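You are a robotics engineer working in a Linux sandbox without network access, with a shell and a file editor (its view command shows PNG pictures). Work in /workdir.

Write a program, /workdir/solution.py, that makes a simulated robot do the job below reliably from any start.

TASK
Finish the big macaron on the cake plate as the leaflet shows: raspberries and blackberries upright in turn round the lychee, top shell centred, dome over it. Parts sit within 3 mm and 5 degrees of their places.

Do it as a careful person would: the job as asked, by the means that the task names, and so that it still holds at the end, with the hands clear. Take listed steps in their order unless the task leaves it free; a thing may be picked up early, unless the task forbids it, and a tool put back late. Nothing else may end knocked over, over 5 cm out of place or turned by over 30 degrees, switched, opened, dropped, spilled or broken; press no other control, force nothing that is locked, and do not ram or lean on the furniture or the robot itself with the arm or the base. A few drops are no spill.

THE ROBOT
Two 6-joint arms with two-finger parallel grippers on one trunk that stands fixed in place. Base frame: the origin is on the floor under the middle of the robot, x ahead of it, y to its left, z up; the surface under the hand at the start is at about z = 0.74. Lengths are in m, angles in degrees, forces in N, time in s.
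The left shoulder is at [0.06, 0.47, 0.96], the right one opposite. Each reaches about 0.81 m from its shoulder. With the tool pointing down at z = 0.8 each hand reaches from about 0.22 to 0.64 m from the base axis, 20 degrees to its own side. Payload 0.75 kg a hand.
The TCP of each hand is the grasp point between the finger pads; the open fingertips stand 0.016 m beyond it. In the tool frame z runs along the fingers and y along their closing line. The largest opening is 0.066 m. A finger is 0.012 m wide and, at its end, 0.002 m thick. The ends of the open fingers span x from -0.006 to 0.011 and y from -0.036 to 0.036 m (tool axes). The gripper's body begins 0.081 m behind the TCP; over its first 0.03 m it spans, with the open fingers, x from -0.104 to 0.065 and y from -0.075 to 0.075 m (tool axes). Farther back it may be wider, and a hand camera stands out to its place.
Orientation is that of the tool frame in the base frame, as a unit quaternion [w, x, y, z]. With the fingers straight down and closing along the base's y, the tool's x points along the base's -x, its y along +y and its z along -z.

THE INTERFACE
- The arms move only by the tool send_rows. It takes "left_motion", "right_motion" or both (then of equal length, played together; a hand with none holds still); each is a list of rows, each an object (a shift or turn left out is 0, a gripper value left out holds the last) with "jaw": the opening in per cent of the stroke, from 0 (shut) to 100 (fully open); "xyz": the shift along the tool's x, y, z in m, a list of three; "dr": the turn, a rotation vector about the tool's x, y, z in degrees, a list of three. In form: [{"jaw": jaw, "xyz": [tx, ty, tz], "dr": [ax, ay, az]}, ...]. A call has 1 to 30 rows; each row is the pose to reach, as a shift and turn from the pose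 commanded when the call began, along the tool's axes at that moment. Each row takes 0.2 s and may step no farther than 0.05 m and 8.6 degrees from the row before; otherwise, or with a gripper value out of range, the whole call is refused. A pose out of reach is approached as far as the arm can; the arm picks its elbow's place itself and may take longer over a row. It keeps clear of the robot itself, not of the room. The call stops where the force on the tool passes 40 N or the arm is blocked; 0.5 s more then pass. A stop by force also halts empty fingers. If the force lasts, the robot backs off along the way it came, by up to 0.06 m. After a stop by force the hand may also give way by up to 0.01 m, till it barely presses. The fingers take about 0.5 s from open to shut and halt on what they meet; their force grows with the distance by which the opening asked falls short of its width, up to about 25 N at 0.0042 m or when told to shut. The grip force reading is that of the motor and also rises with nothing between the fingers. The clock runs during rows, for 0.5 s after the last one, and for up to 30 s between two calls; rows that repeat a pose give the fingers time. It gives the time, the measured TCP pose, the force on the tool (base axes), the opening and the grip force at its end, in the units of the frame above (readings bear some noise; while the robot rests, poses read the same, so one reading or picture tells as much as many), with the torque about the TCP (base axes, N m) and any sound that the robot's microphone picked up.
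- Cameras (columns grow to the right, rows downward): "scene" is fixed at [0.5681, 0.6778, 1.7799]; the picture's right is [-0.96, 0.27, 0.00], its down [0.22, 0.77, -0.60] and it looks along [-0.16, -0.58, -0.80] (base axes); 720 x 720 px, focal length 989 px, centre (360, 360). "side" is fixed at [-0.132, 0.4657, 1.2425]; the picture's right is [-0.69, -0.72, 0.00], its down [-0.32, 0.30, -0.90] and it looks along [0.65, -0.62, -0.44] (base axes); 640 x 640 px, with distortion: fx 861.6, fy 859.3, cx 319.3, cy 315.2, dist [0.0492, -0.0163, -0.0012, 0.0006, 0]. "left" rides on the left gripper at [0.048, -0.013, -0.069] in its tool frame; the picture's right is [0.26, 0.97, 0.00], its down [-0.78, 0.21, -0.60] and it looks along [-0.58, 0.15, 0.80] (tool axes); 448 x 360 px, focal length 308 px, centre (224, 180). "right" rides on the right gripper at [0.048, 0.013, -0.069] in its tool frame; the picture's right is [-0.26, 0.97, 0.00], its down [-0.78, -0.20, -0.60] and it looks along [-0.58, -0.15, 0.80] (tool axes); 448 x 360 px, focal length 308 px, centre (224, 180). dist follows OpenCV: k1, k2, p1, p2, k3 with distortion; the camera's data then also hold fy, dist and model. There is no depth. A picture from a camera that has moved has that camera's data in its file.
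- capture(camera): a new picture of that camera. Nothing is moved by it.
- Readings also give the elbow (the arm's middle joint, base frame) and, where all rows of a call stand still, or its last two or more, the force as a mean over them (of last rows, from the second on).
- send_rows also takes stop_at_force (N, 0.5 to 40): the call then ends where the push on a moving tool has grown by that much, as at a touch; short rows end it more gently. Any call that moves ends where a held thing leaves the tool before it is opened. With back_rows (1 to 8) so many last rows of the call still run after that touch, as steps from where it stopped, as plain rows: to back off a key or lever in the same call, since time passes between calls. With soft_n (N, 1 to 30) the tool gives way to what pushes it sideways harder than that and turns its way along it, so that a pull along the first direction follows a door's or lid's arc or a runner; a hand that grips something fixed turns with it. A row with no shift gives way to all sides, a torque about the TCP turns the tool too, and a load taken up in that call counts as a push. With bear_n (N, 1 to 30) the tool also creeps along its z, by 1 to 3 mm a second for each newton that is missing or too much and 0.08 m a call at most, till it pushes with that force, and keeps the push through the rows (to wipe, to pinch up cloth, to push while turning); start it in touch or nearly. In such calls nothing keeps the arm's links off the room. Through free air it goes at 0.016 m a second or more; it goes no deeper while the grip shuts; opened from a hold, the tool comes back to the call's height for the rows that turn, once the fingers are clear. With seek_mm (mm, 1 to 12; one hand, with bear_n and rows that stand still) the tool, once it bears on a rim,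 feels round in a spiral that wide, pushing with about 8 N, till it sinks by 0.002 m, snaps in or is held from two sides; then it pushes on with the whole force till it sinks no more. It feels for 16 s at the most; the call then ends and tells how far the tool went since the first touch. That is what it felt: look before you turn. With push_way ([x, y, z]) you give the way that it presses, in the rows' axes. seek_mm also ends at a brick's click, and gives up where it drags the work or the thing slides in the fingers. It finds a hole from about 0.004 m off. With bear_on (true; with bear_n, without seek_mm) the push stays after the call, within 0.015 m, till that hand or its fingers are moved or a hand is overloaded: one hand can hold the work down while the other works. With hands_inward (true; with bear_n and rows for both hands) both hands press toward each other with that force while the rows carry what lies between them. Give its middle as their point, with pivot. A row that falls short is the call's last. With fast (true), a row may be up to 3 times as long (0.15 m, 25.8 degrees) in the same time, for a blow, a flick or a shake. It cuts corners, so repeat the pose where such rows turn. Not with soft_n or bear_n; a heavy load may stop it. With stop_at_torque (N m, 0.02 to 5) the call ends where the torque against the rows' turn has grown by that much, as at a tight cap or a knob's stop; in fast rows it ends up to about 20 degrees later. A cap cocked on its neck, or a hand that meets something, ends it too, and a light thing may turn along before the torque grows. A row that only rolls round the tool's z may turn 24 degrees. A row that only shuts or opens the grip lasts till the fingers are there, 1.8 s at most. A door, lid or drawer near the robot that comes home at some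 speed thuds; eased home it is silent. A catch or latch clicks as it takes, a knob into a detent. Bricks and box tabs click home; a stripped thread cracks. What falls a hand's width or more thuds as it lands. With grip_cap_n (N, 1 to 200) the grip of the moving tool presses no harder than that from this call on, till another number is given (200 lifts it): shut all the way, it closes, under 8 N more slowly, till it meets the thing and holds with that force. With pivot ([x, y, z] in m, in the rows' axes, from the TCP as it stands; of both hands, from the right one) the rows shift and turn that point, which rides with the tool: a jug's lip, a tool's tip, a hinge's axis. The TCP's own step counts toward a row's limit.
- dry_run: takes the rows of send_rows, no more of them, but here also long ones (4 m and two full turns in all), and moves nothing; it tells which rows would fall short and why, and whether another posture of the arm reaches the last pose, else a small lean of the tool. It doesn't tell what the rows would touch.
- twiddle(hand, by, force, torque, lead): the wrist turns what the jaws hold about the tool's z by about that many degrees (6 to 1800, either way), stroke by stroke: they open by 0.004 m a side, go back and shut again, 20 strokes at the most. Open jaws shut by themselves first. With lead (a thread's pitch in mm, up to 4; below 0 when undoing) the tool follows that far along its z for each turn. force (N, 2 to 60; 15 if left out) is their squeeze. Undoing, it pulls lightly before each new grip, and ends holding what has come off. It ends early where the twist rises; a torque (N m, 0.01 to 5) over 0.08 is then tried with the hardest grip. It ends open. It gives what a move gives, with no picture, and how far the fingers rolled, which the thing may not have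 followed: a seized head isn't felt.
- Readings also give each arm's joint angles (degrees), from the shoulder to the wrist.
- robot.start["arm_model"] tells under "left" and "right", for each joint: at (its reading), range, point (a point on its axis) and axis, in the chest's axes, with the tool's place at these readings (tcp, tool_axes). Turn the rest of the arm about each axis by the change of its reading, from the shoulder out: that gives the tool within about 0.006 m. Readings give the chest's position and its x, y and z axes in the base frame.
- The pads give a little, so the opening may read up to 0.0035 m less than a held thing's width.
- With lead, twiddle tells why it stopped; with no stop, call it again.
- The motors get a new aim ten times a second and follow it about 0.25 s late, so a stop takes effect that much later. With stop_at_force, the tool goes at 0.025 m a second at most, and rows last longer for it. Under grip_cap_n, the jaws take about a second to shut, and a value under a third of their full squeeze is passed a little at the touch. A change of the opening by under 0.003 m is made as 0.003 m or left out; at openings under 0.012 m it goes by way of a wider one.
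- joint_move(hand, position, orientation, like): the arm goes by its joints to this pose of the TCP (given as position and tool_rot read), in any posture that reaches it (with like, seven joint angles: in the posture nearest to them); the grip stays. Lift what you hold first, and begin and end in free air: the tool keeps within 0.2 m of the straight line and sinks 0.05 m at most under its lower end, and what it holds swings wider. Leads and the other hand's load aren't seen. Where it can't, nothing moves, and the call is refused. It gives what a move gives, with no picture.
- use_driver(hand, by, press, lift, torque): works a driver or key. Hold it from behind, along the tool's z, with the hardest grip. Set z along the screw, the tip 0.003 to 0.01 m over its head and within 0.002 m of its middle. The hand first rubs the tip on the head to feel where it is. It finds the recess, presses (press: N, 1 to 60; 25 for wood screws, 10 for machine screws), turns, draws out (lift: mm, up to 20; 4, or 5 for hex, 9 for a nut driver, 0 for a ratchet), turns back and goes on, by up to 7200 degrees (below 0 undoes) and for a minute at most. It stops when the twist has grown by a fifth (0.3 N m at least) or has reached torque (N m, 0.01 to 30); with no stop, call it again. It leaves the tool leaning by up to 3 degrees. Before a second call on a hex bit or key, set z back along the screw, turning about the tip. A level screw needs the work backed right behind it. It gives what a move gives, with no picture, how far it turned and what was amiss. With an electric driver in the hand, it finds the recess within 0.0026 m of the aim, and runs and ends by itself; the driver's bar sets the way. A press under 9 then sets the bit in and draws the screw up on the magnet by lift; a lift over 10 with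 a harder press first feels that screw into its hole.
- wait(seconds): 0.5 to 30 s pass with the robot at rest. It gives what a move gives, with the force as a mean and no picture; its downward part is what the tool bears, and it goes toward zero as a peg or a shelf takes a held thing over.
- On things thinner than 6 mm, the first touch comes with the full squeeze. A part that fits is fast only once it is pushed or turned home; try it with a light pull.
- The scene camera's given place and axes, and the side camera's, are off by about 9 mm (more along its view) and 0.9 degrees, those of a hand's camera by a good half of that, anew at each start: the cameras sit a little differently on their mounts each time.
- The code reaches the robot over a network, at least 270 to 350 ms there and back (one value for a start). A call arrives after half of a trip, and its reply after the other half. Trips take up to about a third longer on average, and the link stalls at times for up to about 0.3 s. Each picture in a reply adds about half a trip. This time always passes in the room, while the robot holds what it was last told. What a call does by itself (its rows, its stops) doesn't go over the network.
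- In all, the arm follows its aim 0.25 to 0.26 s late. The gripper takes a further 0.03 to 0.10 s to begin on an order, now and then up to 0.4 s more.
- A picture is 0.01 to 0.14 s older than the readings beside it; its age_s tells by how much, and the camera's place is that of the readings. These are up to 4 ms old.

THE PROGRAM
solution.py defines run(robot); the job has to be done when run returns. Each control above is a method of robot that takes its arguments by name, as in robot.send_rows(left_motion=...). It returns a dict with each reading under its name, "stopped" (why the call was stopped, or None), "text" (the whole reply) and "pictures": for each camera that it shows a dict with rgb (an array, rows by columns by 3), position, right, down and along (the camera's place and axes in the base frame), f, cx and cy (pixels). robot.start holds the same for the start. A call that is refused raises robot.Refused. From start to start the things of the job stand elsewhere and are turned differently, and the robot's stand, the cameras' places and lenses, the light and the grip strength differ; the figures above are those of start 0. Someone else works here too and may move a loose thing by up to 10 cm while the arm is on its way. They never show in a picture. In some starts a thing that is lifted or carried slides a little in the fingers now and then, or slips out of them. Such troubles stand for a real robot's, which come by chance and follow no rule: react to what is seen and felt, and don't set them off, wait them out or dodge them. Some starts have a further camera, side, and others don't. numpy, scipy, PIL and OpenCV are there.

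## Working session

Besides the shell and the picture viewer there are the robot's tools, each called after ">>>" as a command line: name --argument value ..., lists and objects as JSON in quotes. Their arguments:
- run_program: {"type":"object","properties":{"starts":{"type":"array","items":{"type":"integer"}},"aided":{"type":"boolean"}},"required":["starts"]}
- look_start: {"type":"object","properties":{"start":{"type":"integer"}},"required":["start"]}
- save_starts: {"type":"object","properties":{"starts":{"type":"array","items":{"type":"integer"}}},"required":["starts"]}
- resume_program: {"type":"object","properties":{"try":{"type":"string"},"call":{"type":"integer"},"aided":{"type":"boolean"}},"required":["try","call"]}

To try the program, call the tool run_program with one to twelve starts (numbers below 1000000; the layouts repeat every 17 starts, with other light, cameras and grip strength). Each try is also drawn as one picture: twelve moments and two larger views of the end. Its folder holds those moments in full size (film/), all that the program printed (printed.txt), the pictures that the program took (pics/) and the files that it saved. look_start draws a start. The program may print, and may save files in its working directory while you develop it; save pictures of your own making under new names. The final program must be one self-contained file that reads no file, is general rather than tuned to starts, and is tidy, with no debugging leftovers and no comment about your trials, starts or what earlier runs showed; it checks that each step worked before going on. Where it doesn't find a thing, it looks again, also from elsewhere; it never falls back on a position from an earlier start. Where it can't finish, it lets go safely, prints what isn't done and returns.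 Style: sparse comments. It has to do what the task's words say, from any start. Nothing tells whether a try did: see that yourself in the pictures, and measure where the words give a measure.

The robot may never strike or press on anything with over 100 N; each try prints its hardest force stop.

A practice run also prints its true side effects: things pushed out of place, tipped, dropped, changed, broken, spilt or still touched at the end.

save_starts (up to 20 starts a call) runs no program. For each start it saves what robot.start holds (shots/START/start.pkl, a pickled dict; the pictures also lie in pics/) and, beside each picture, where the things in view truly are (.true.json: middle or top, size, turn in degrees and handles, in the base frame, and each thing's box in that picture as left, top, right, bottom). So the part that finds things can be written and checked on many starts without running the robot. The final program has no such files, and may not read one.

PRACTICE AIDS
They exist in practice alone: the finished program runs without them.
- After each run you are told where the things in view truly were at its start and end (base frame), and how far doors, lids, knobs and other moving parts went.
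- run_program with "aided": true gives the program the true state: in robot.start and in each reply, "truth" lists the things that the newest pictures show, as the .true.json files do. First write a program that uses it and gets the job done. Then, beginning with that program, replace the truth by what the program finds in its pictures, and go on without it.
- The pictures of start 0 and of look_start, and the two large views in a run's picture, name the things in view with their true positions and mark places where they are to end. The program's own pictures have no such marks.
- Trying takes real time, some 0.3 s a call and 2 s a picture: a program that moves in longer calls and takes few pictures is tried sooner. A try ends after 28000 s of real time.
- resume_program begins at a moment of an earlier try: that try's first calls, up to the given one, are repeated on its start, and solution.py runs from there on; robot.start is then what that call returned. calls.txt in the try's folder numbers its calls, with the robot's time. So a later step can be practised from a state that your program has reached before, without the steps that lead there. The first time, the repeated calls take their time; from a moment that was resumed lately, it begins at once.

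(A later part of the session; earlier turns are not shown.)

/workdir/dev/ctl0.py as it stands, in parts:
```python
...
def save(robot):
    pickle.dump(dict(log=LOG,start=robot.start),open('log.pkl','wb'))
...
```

```bash
cd /workdir; sed -n 1595,1851p solution.py
```

```text
            seen = next(filter(None, (table.sight(view, part, 0.008) for view in views[::-1])), None)
            if seen:
                part.p, part.R = seen.p, seen.R
            else:
                table.loose.remove(part)
        for view in views[::-1]:
            table.find_strays(view)
        return True

    def study(self, dome):
        """Measures from several sides how the dome leans where it has come down on the plate."""
        table, arm = self.table, self.nearest(dome.p)[0]
        views = [view for aside in (0, 50, -50) for view in self.look_at(arm, dome, aside, -10, 0.16)]
        fits = [view.fit(DOME.outlines, pose.base(), pose.R, 0.004, 0.006, 6, others=set(views) - {view})
                for view in views for rough in filter(None, [table.fit_lid(view, DOME, dome.p, 0.04)])
                for pose in table.leanings(view, DOME, rough.thing(DOME).p)]
        match = max(fits, key=Match.merit, default=None)
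        if not (match and match.good()):
            table.vanished.append(dome)
            raise Trouble("the dome isn't where it was")
        dome.p, dome.R = match.thing(DOME).p, match.R

    def locate(self, view, thing, half=0.0, reach=0.004):
        """Puts a part's place on the map right from a close view; False if it isn't seen there."""
        if self.table.on_plate(thing.p):
            self.table.track_plate(view, drift=0.003)
        seen = self.table.sight(view, thing, half, reach)
        if seen:
            thing.p, thing.R = seen.p, seen.R
            return True
        return thing.kind in BERRIES and self.table.on_cream(thing.p) and view.coloured(thing.kind, thing.p) > 0.8

    def grasp(self, leg, R, base):
        """Closes the jaws on the part; the view of it in the fingers if it is held well, else they open again."""
        arm, thing, grip = leg.arm, leg.thing, leg.thing.kind.grip
        if not self.locate(arm.look(), thing):
            raise Trouble(f"the {thing.kind.name} isn't between the fingers")
        rise = self.table.headroom(thing.kind, thing.p)
        arm.bring(base, thing.anchor() + UP * (rise + 0.3 * MM if rise else -0.3 * MM), R, 1.0 * MM, 1.2 * MM)
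        arm.set_jaws(0, grip.force)
        view, across = arm.look(), arm.pose()[1][:, 1]
        thing.p = thing.p + across * (across @ (arm.where(base) - thing.anchor()))
        if not self.locate(view, thing, reach=0.0013):
            self.locate(view, thing)
        miss = arm.where(base) - thing.anchor() - UP * rise
        if abs(arm.width - grip.width) < 0.005 and norm(miss) < 0.2 * grip.width:
            return view
        arm.set_jaws(grip.width + leg.pick.spare)
        return None

    def pick(self, leg):
        """Takes the part and lifts it; None if it turns out to lean otherwise than was planned for."""
        arm, thing, kind, table = leg.arm, leg.thing, leg.thing.kind, self.table
        R, base = facing(leg.pick.yaw, leg.pick.tilt), kind.grip.base(leg.pick.tilt)
        axis, self.attempt = thing.axis(), Attempt(arm, thing.p, leg.pick)
        hover = thing.anchor() + watch_offset(R, HOVER)
        self.travel(arm, arm.solve(hover - R @ base, R), kind.grip.width + leg.pick.spare)
        if not self.locate(arm.look(), thing, 0.015):
            table.vanished.append(thing)
            raise Trouble(f"the {kind.name} isn't where it was")
        if angle(thing.R[:, 2], axis) > LEANING + 2:
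            return None
        low = thing.anchor() + UP * (table.headroom(kind, thing.p) + 0.002)
        arm.follow(arm.line(base, R, thing.anchor() + UP * HOVER, low), 0.6)
        view = next(filter(None, (self.grasp(leg, R, base) for _ in range(3))), None)
        if view is None:
            raise Trouble(f"the {kind.name} wasn't caught")
        arm.hold(thing)
        table.loose.remove(thing)
        arm.follow(arm.line(arm.load.centre, R, thing.centre(), thing.centre() + UP * table.lift(thing))[1:], 0.6)
        return view

    def check_load(self, arm, view, clear):
        """Measures the part in the fingers; against a cluttered ground only whether it has slid down in them."""
        held = arm.carried()
        kind = held.kind
        if arm.width < kind.grip.width - 0.006:
            raise Trouble(f"the {kind.name} has slipped out")
        sideways = 0.0006 if clear else 0.0002
        fits = (view.fit(kind.outlines, held.base() - UP * slide, held.R, 0.002, 0.003, drift=sideways)
                for slide in (0, 0.003, 0.006))
        match = max(fits, key=lambda match: match.merit() - 15 * norm(match.p - held.base()))
        if match.good(0.3) and (clear or match.p[2] < held.base()[2] - 1.5 * MM):
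            arm.hold(match.thing(kind))

    def aim(self, leg, first):
        """Looks at the load and at its goal, and tells where that is."""
        arm, goal = leg.arm, leg.goal
        view = arm.look()
        self.check_load(arm, view, first and leg.thing.kind is not LYCHEE)
        if goal.seat is not None:
            tracked = self.table.track_plate(view, arm.carried(), drift=0.02 if first else 0.001)
            if first and not tracked:
                tracked = self.table.track_plate(view, arm.carried(), search=True)
            if tracked is False or first and not tracked:
                raise Trouble("the plate isn't where it was")
            return self.table.seat(goal.seat)
        view = view.without([arm.carried()])
        others = (match for kind in FRUIT for match in view.find(kind, goal.p, 0.03, goal.p[2]))
        if first and any(gap(other.p, goal.p) < 0.022 for other in others):
            raise Trouble("the resting place is taken")
        return goal.p

    def put(self, leg, view=None):
        """Sets the part in the hand down at its goal, and draws the hand back to where it sees it."""
        arm, goal, kind, table = leg.arm, leg.goal, leg.thing.kind, self.table
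        R, grip = facing(leg.put.yaw, leg.put.tilt), kind.grip
        self.attempt = Attempt(arm, goal.p, leg.put)

        def foot():
            return arm.load.centre - R.T @ UP * kind.middle

        def overhang():
            """How far the lowest point of a leaning part lies under its foot."""
            held = Thing(kind, np.zeros(3), R @ arm.load.R)
            if kind in BERRIES:
                return max(0.0, -held.points()[:, 2].min())
            return -held.hull()[:, 2].min() if held.lean() > 5 else 0.0

        q = self.planner().lookout(leg, view) if goal.seat == TOP else None
        self.travel(arm, arm.solve(goal.p + watch_offset(R, grip.hover) - R @ foot(), R) if q is None else q)
        target = self.aim(leg, True)
        way = arm.line(foot(), R, target + UP * grip.hover, target + UP * (0.009 + overhang()))
        arm.follow((way[:1] if q is None else self.planner().route(arm, way[0], arm.width)) + way[1:], 0.6)
        target = self.aim(leg, False)
        tips = (hand_points(arm.width) - foot()) @ R[2]
        drop = max(grip.drop + overhang(), table.lowest(target) - tips.min())
        arm.bring(foot(), target + UP * drop, R, 0.7 * MM, 1.3 * MM)
        point = foot()
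        thing = Thing(kind, at(arm.where(point), target[2]), R @ arm.load.R if kind in BERRIES else np.eye(3))
        arm.set_jaws(arm.width + grip.release)
        arm.load = None
        if goal.seat is None:
            table.loose.append(thing)
        else:
            table.seated[goal.seat] = thing
        arm.follow(arm.line(point, R, target + UP * drop, target + UP * HOVER)[1:]
                   + [arm.solve(target + watch_offset(R, HOVER) - R @ point, R)], 0.6)
        return thing

    def choose(self, kind, seats):
        """The next leg towards filling the seats; what lies in the way on the plate is set aside first."""
        table, planner = self.table, self.planner()
        parts = [] if table.strays() else [part for part in table.loose if part.kind is kind]
        leg = planner.next_leg(parts, [Goal(table.seat(k), k) for k in seats])
        for part in sorted(table.loose, key=lambda part: -part.kind.height):
            if leg.arm is None and table.at_plate(part):
                leg = (planner.righting_leg(part) if part.lies()
                       else planner.leg(part, part, planner.resting_places(part)[:20]))
        neighbours = [(gap(part.p, stray.p), k) for stray in table.strays() if stray.lies()
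                      for k, part in table.seated.items()]
        if leg.arm is None and neighbours and min(neighbours)[0] < 0.035:
            table.loose.append(table.seated.pop(min(neighbours)[1]))
            return self.choose(kind, seats)
        if leg.arm is None:
            raise Trouble(f"no {kind.name} can be brought to the plate")
        return leg

    def serve(self, kind, seats):
        """Moves one part towards the free seats and checks how it has come to rest."""
        table = self.table
        for dome in [part for part in table.strays() if part.kind is DOME]:
            self.study(dome)
        self.leg = leg = self.choose(kind, [k for k in seats if k not in table.seated])
        view = self.pick(leg)
        if view is None:
            return
        part = self.put(leg, view)
        if leg.goal.seat is None:
            if not self.locate(leg.arm.look(), part, 0.015):
                raise Trouble(f"the {part.kind.name} isn't where it was put")
            if not table.at_plate(leg.thing):
                return
        elif any(k not in table.seated for k in seats):
            view = leg.arm.look()
            if table.track_plate(view) and self.sits(view, leg.goal.seat):
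                return
        if not self.inspect() or table.lacking():
            raise Trouble("not all parts are to be seen on the plate")
        if leg.goal.seat is not None and leg.goal.seat not in table.seated:
            self.failures.append(self.attempt)

    def withdraw(self):
        """Lifts the hands clear after a failed step, and sets down what they still hold."""
        for arm in self.arms:
            if arm.parked:
                continue
            if arm.load is None and arm.width < BERRY_GRIP.width + 0.003:
                arm.set_jaws(BERRY_GRIP.width + BERRY_GRIP.release)
            z = arm.pose()[0][2]
            top = 0.96 if arm.load and arm.load.kind is DOME else 0.87
            arm.follow([arm.raised(arm.q, height) for height in np.arange(z, max(top, z + 0.02), 0.03) + 0.03], 0.6)
            arm.swing(arm.q)
            if arm.load and arm.width < arm.load.kind.grip.width - 0.006:
                arm.load = None
            if arm.load:
                self.put(self.planner().way_back(self.leg))

    def let_go(self, arm):
        """The last resort: lowers the part in the hand onto whatever is under it."""
        if arm.load is None:
            return
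        for _ in range(20):
            (p, R), room = arm.pose(), self.planner().clearance(arm, arm.q, arm.width)
            if room < MM:
                break
            arm.follow([arm.solve(p - UP * min(0.03, room + MM), R)], 0.5)
        arm.set_jaws(arm.width + arm.load.kind.grip.release)
        arm.load = None
        arm.follow([arm.raised(arm.q, arm.pose()[0][2] + 0.04)], 0.6)

    def undone(self):
        return [(kind, seats) for kind, seats in self.courses if any(k not in self.table.seated for k in seats)]

    def work(self):
        """Goes on till the job is done, or till several steps in a row have failed with no part gained."""
        trouble, troubles, record = None, 0, 0
        for _ in range(MOST_MOVES):
            self.attempt = None
            try:
                if trouble:
                    self.withdraw()
                if not self.courses:
                    self.prepare()
                elif trouble:
                    self.review()
                trouble = None
                if not self.undone():
                    break
                self.serve(*self.undone()[0])
            except Trouble as error:
                trouble, troubles = str(error), troubles + 1
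                self.failures += [self.attempt] if self.attempt else []
                if troubles >= MOST_TROUBLES:
                    break
            if len(self.table.seated) > record:
                record, troubles = len(self.table.seated), 0
        self.finish(trouble)

    def finish(self, trouble):
        """Leaves the hands empty and clear, and tells what isn't done."""
        steps = [self.withdraw] if trouble else []
        steps += [functools.partial(self.let_go, arm) for arm in self.arms]
        for step in steps + [functools.partial(self.park, arm) for arm in self.arms]:
            try:
                step()
            except Trouble as more:
                print(f"While clearing the hands: {more}.")
        left = [kind.name for kind, _ in self.undone()] if self.courses else ["everything"]
        if left or trouble:
            print(f"Not done: {', '.join(left) or 'the last check'}" + (f" ({trouble})." if trouble else "."))
        else:
            print("The macaron is finished and under its dome.")


def run(robot):
    Job(robot).work()
```

```bash
cd /workdir; cat > /tmp/rec.py <<'E'
import glob,os,numpy as np
from PIL import Image, ImageDraw
rows=[]
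for s,c in [(400,145),(402,273),(407,379),(409,264),(411,80)]:
    d=f'runs/030_start{s}'
    calls=[l.split() for l in open(d+'/calls.txt')]
    caps=[int(l[0]) for l in calls if l[3]=='capture']
    pics=sorted(p for p in glob.glob(d+'/pics/*.png') if not os.path.basename(p).startswith('000'))
    assert len(caps)==len(pics),(len(caps),len(pics))
    k=sum(x<c for x in caps)
    row=[]
    for i in range(k-4,k+1):
        im=Image.open(pics[i]).convert('RGB').resize((380,305))
        ImageDraw.Draw(im).text((4,4),f'{s} call {caps[i]} {os.path.basename(pics[i])}',fill=(0,0,255))
        row.append(np.array(im))
    rows.append(np.hstack(row))
Image.fromarray(np.vstack(rows)).save('/tmp/rec.png')
E
python3 /tmp/rec.py
```

```text
(no output)
```

View /tmp/rec.png

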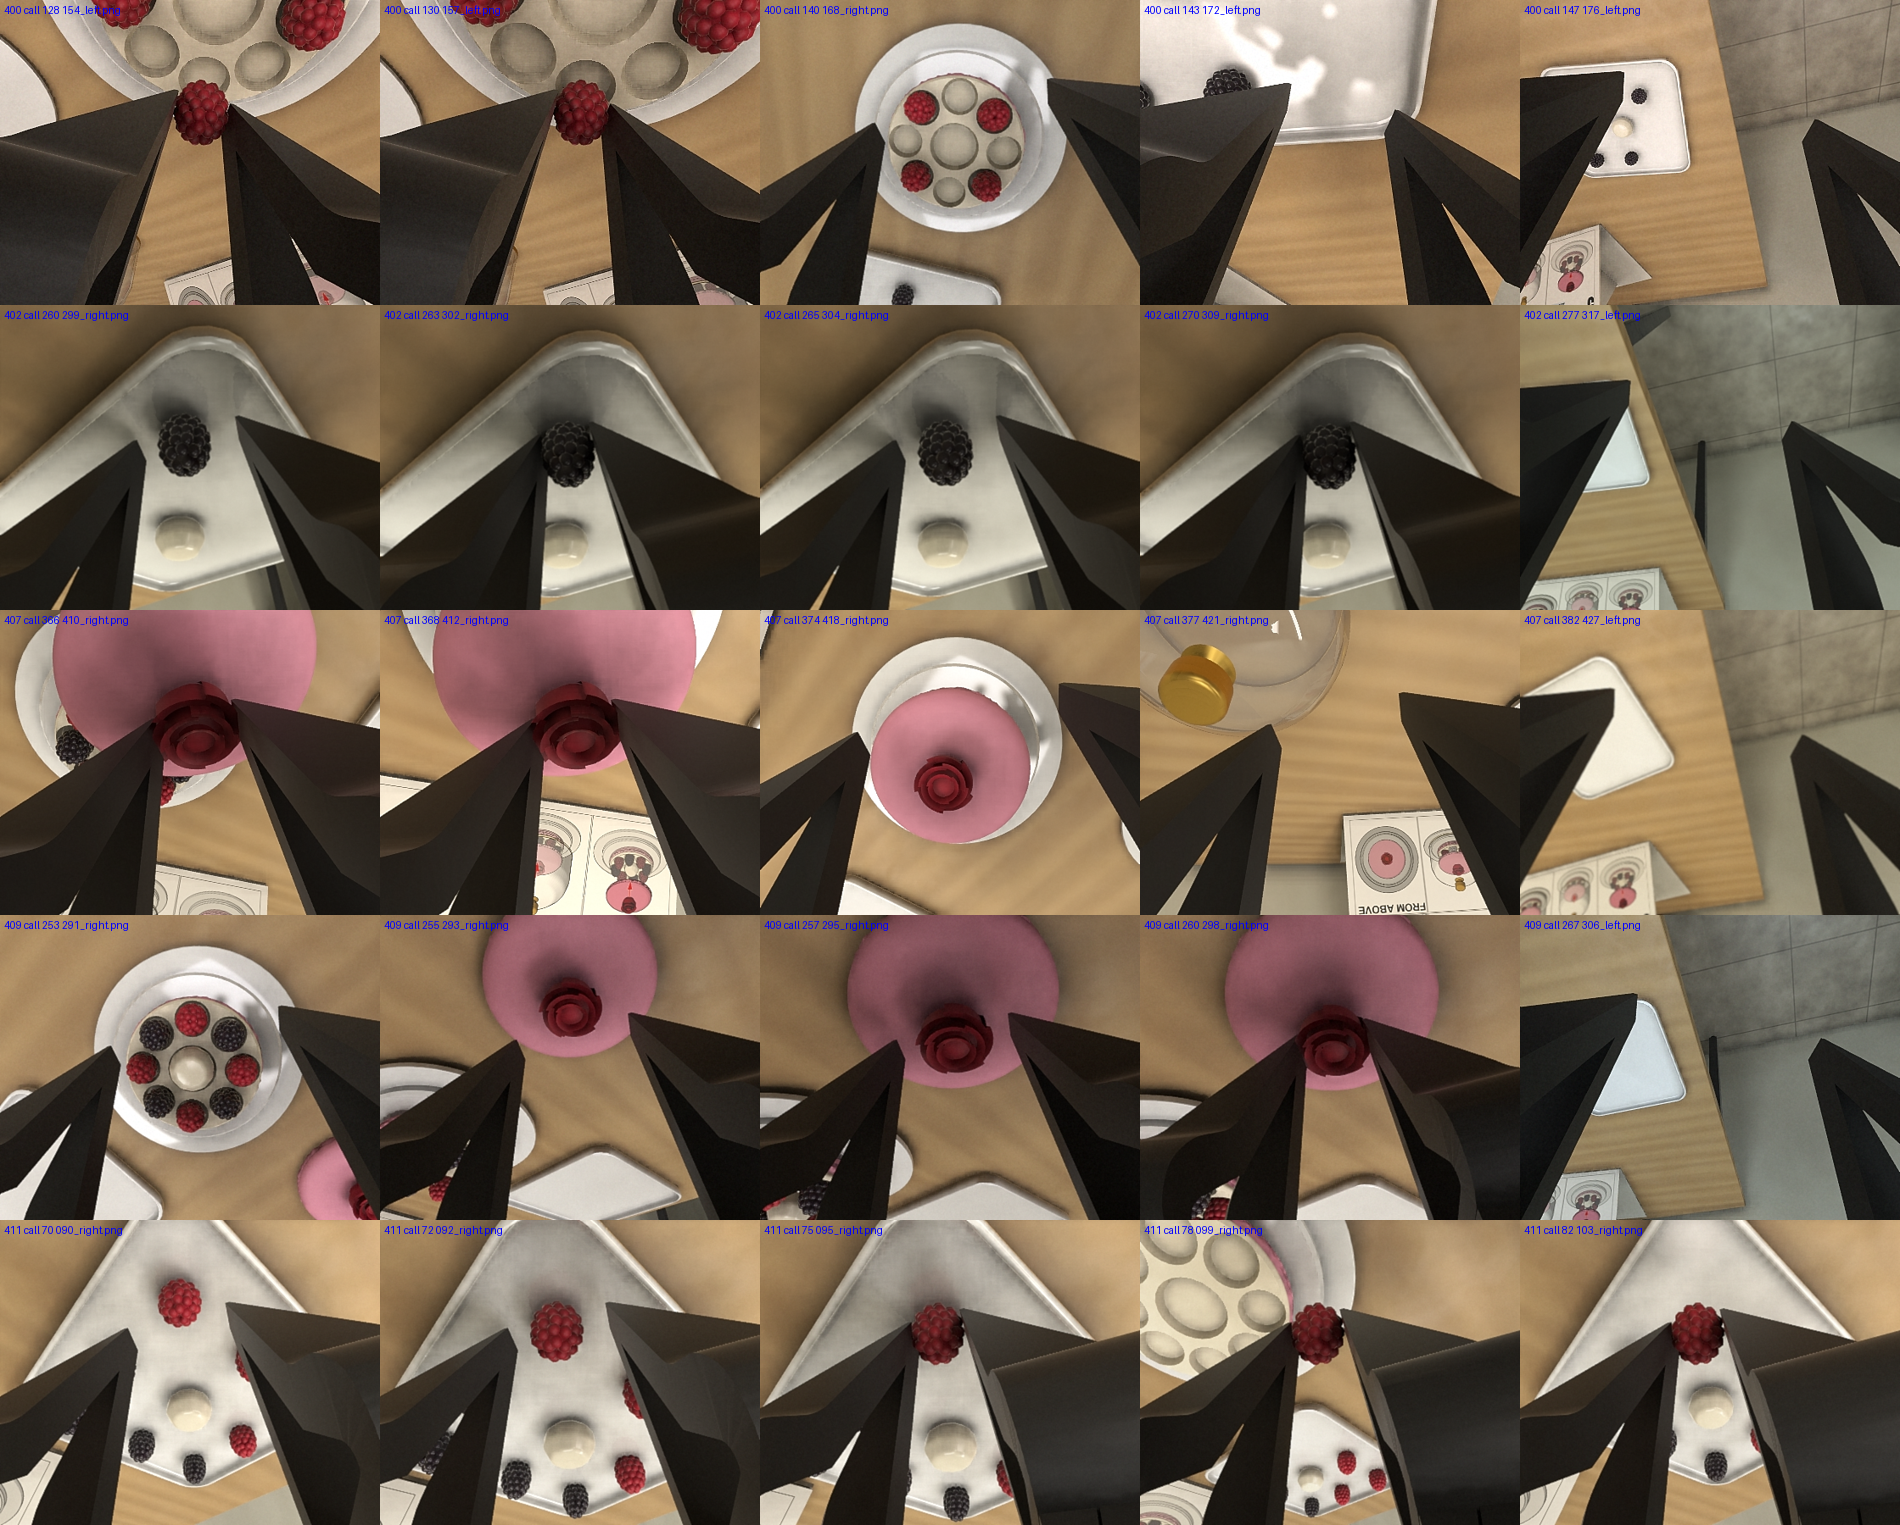

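```bash
cd /workdir; cat > /tmp/rec2.py <<'E'
import glob,os,numpy as np
from PIL import Image, ImageDraw
d='runs/030_start409'
calls=[l.split() for l in open(d+'/calls.txt')]
caps=[int(l[0]) for l in calls if l[3]=='capture']
pics=sorted(p for p in glob.glob(d+'/pics/*.png') if not os.path.basename(p).startswith('000'))
k=sum(x<264 for x in caps)
ims=[]
for i in range(k-1,min(k+19,len(pics))):
    im=Image.open(pics[i]).convert('RGB').resize((380,305))
    ImageDraw.Draw(im).text((4,4),f'call {caps[i]} {os.path.basename(pics[i])}',fill=(0,0,255))
    ims.append(np.array(im))
while len(ims)%5: ims.append(ims[0]*0)
Image.fromarray(np.vstack([np.hstack(ims[i:i+5]) for i in range(0,len(ims),5)])).save('/tmp/rec2.png')
E
python3 /tmp/rec2.py; sed -n 705,721p solution.py; sed -n 255,266p runs/030_start409/calls.txt
```

```text
        out = at(points[4] - points[1], 0)
        out /= norm(out)
        load = (0.5 * points[2] + points[4] + 0.65 * (p - 0.12 * R[:, 2]) - 2.15 * points[1]) @ out
        sag = rad([-0.05, 0.26 - 1.66 * load, -0.4, 0.0, 0.02, -0.07])
        friction = rad([0.13, 0.26 + 0.6 * load, 0.4, 0.09, 0.21, 0.13])
        return sag + way * friction + (self.drag[0] * (1 - way) + self.drag[1] * (1 + way)) / 2

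    def call(self, name, **arguments):
        try:
            reply = getattr(self.robot, name)(**arguments)
        except self.robot.Refused as refusal:
            raise Trouble(f"{name} was refused: {refusal}") from None
        self.read(reply)
        if reply["stopped"] or "short by" in reply["text"]:
            self.aim = self.motors
            raise Trouble(f"the {self.side} arm stopped: {reply['stopped'] or 'out of reach'}")

255 625.0 s capture
256 627.7 s send_rows
257 628.1 s capture
258 630.1 s send_rows
259 632.6 s send_rows
260 633.0 s capture
261 635.2 s send_rows
262 638.6 s send_rows
263 641.0 s send_rows
264 642.0 s joint_move
265 648.3 s send_rows
266 651.2 s send_rows
```

View /tmp/rec2.png

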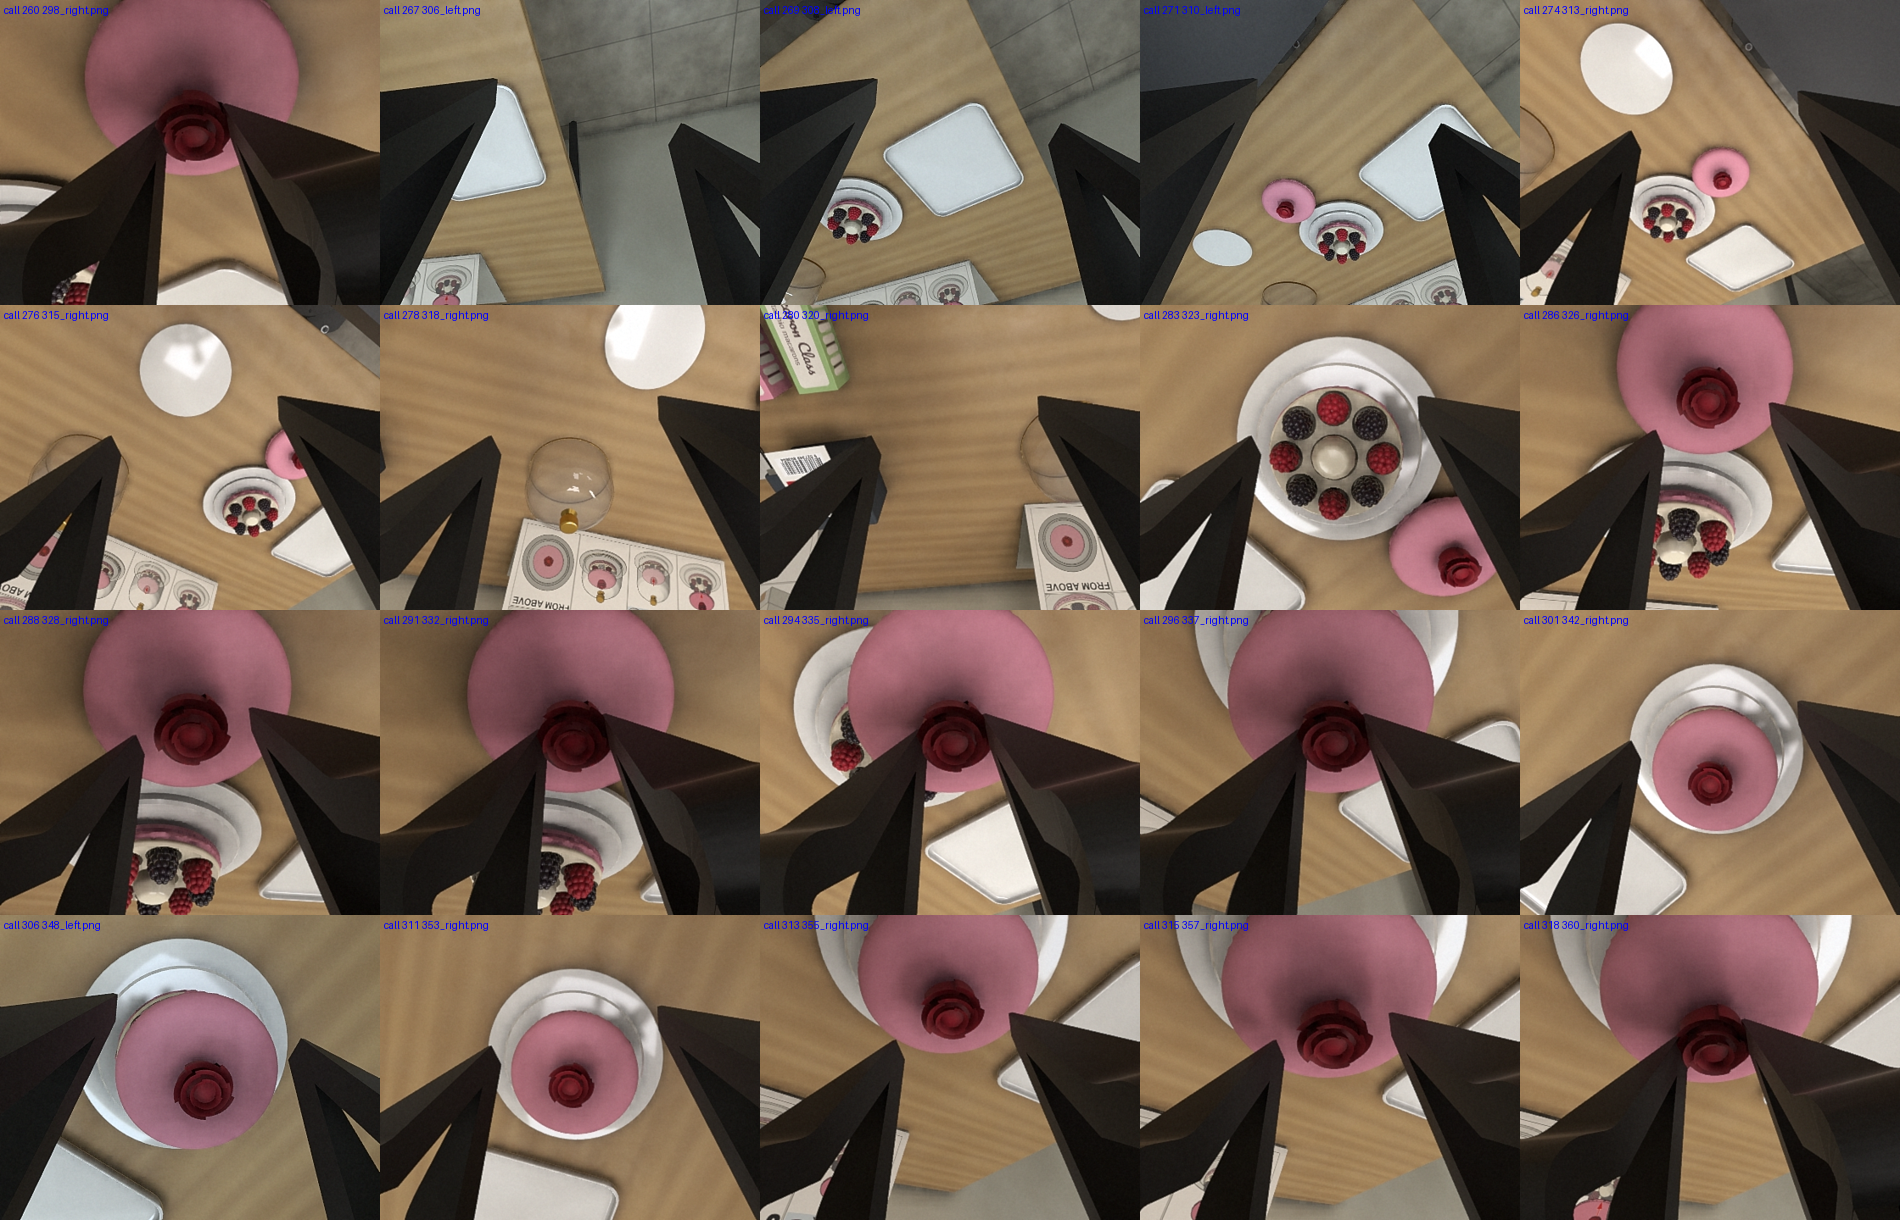

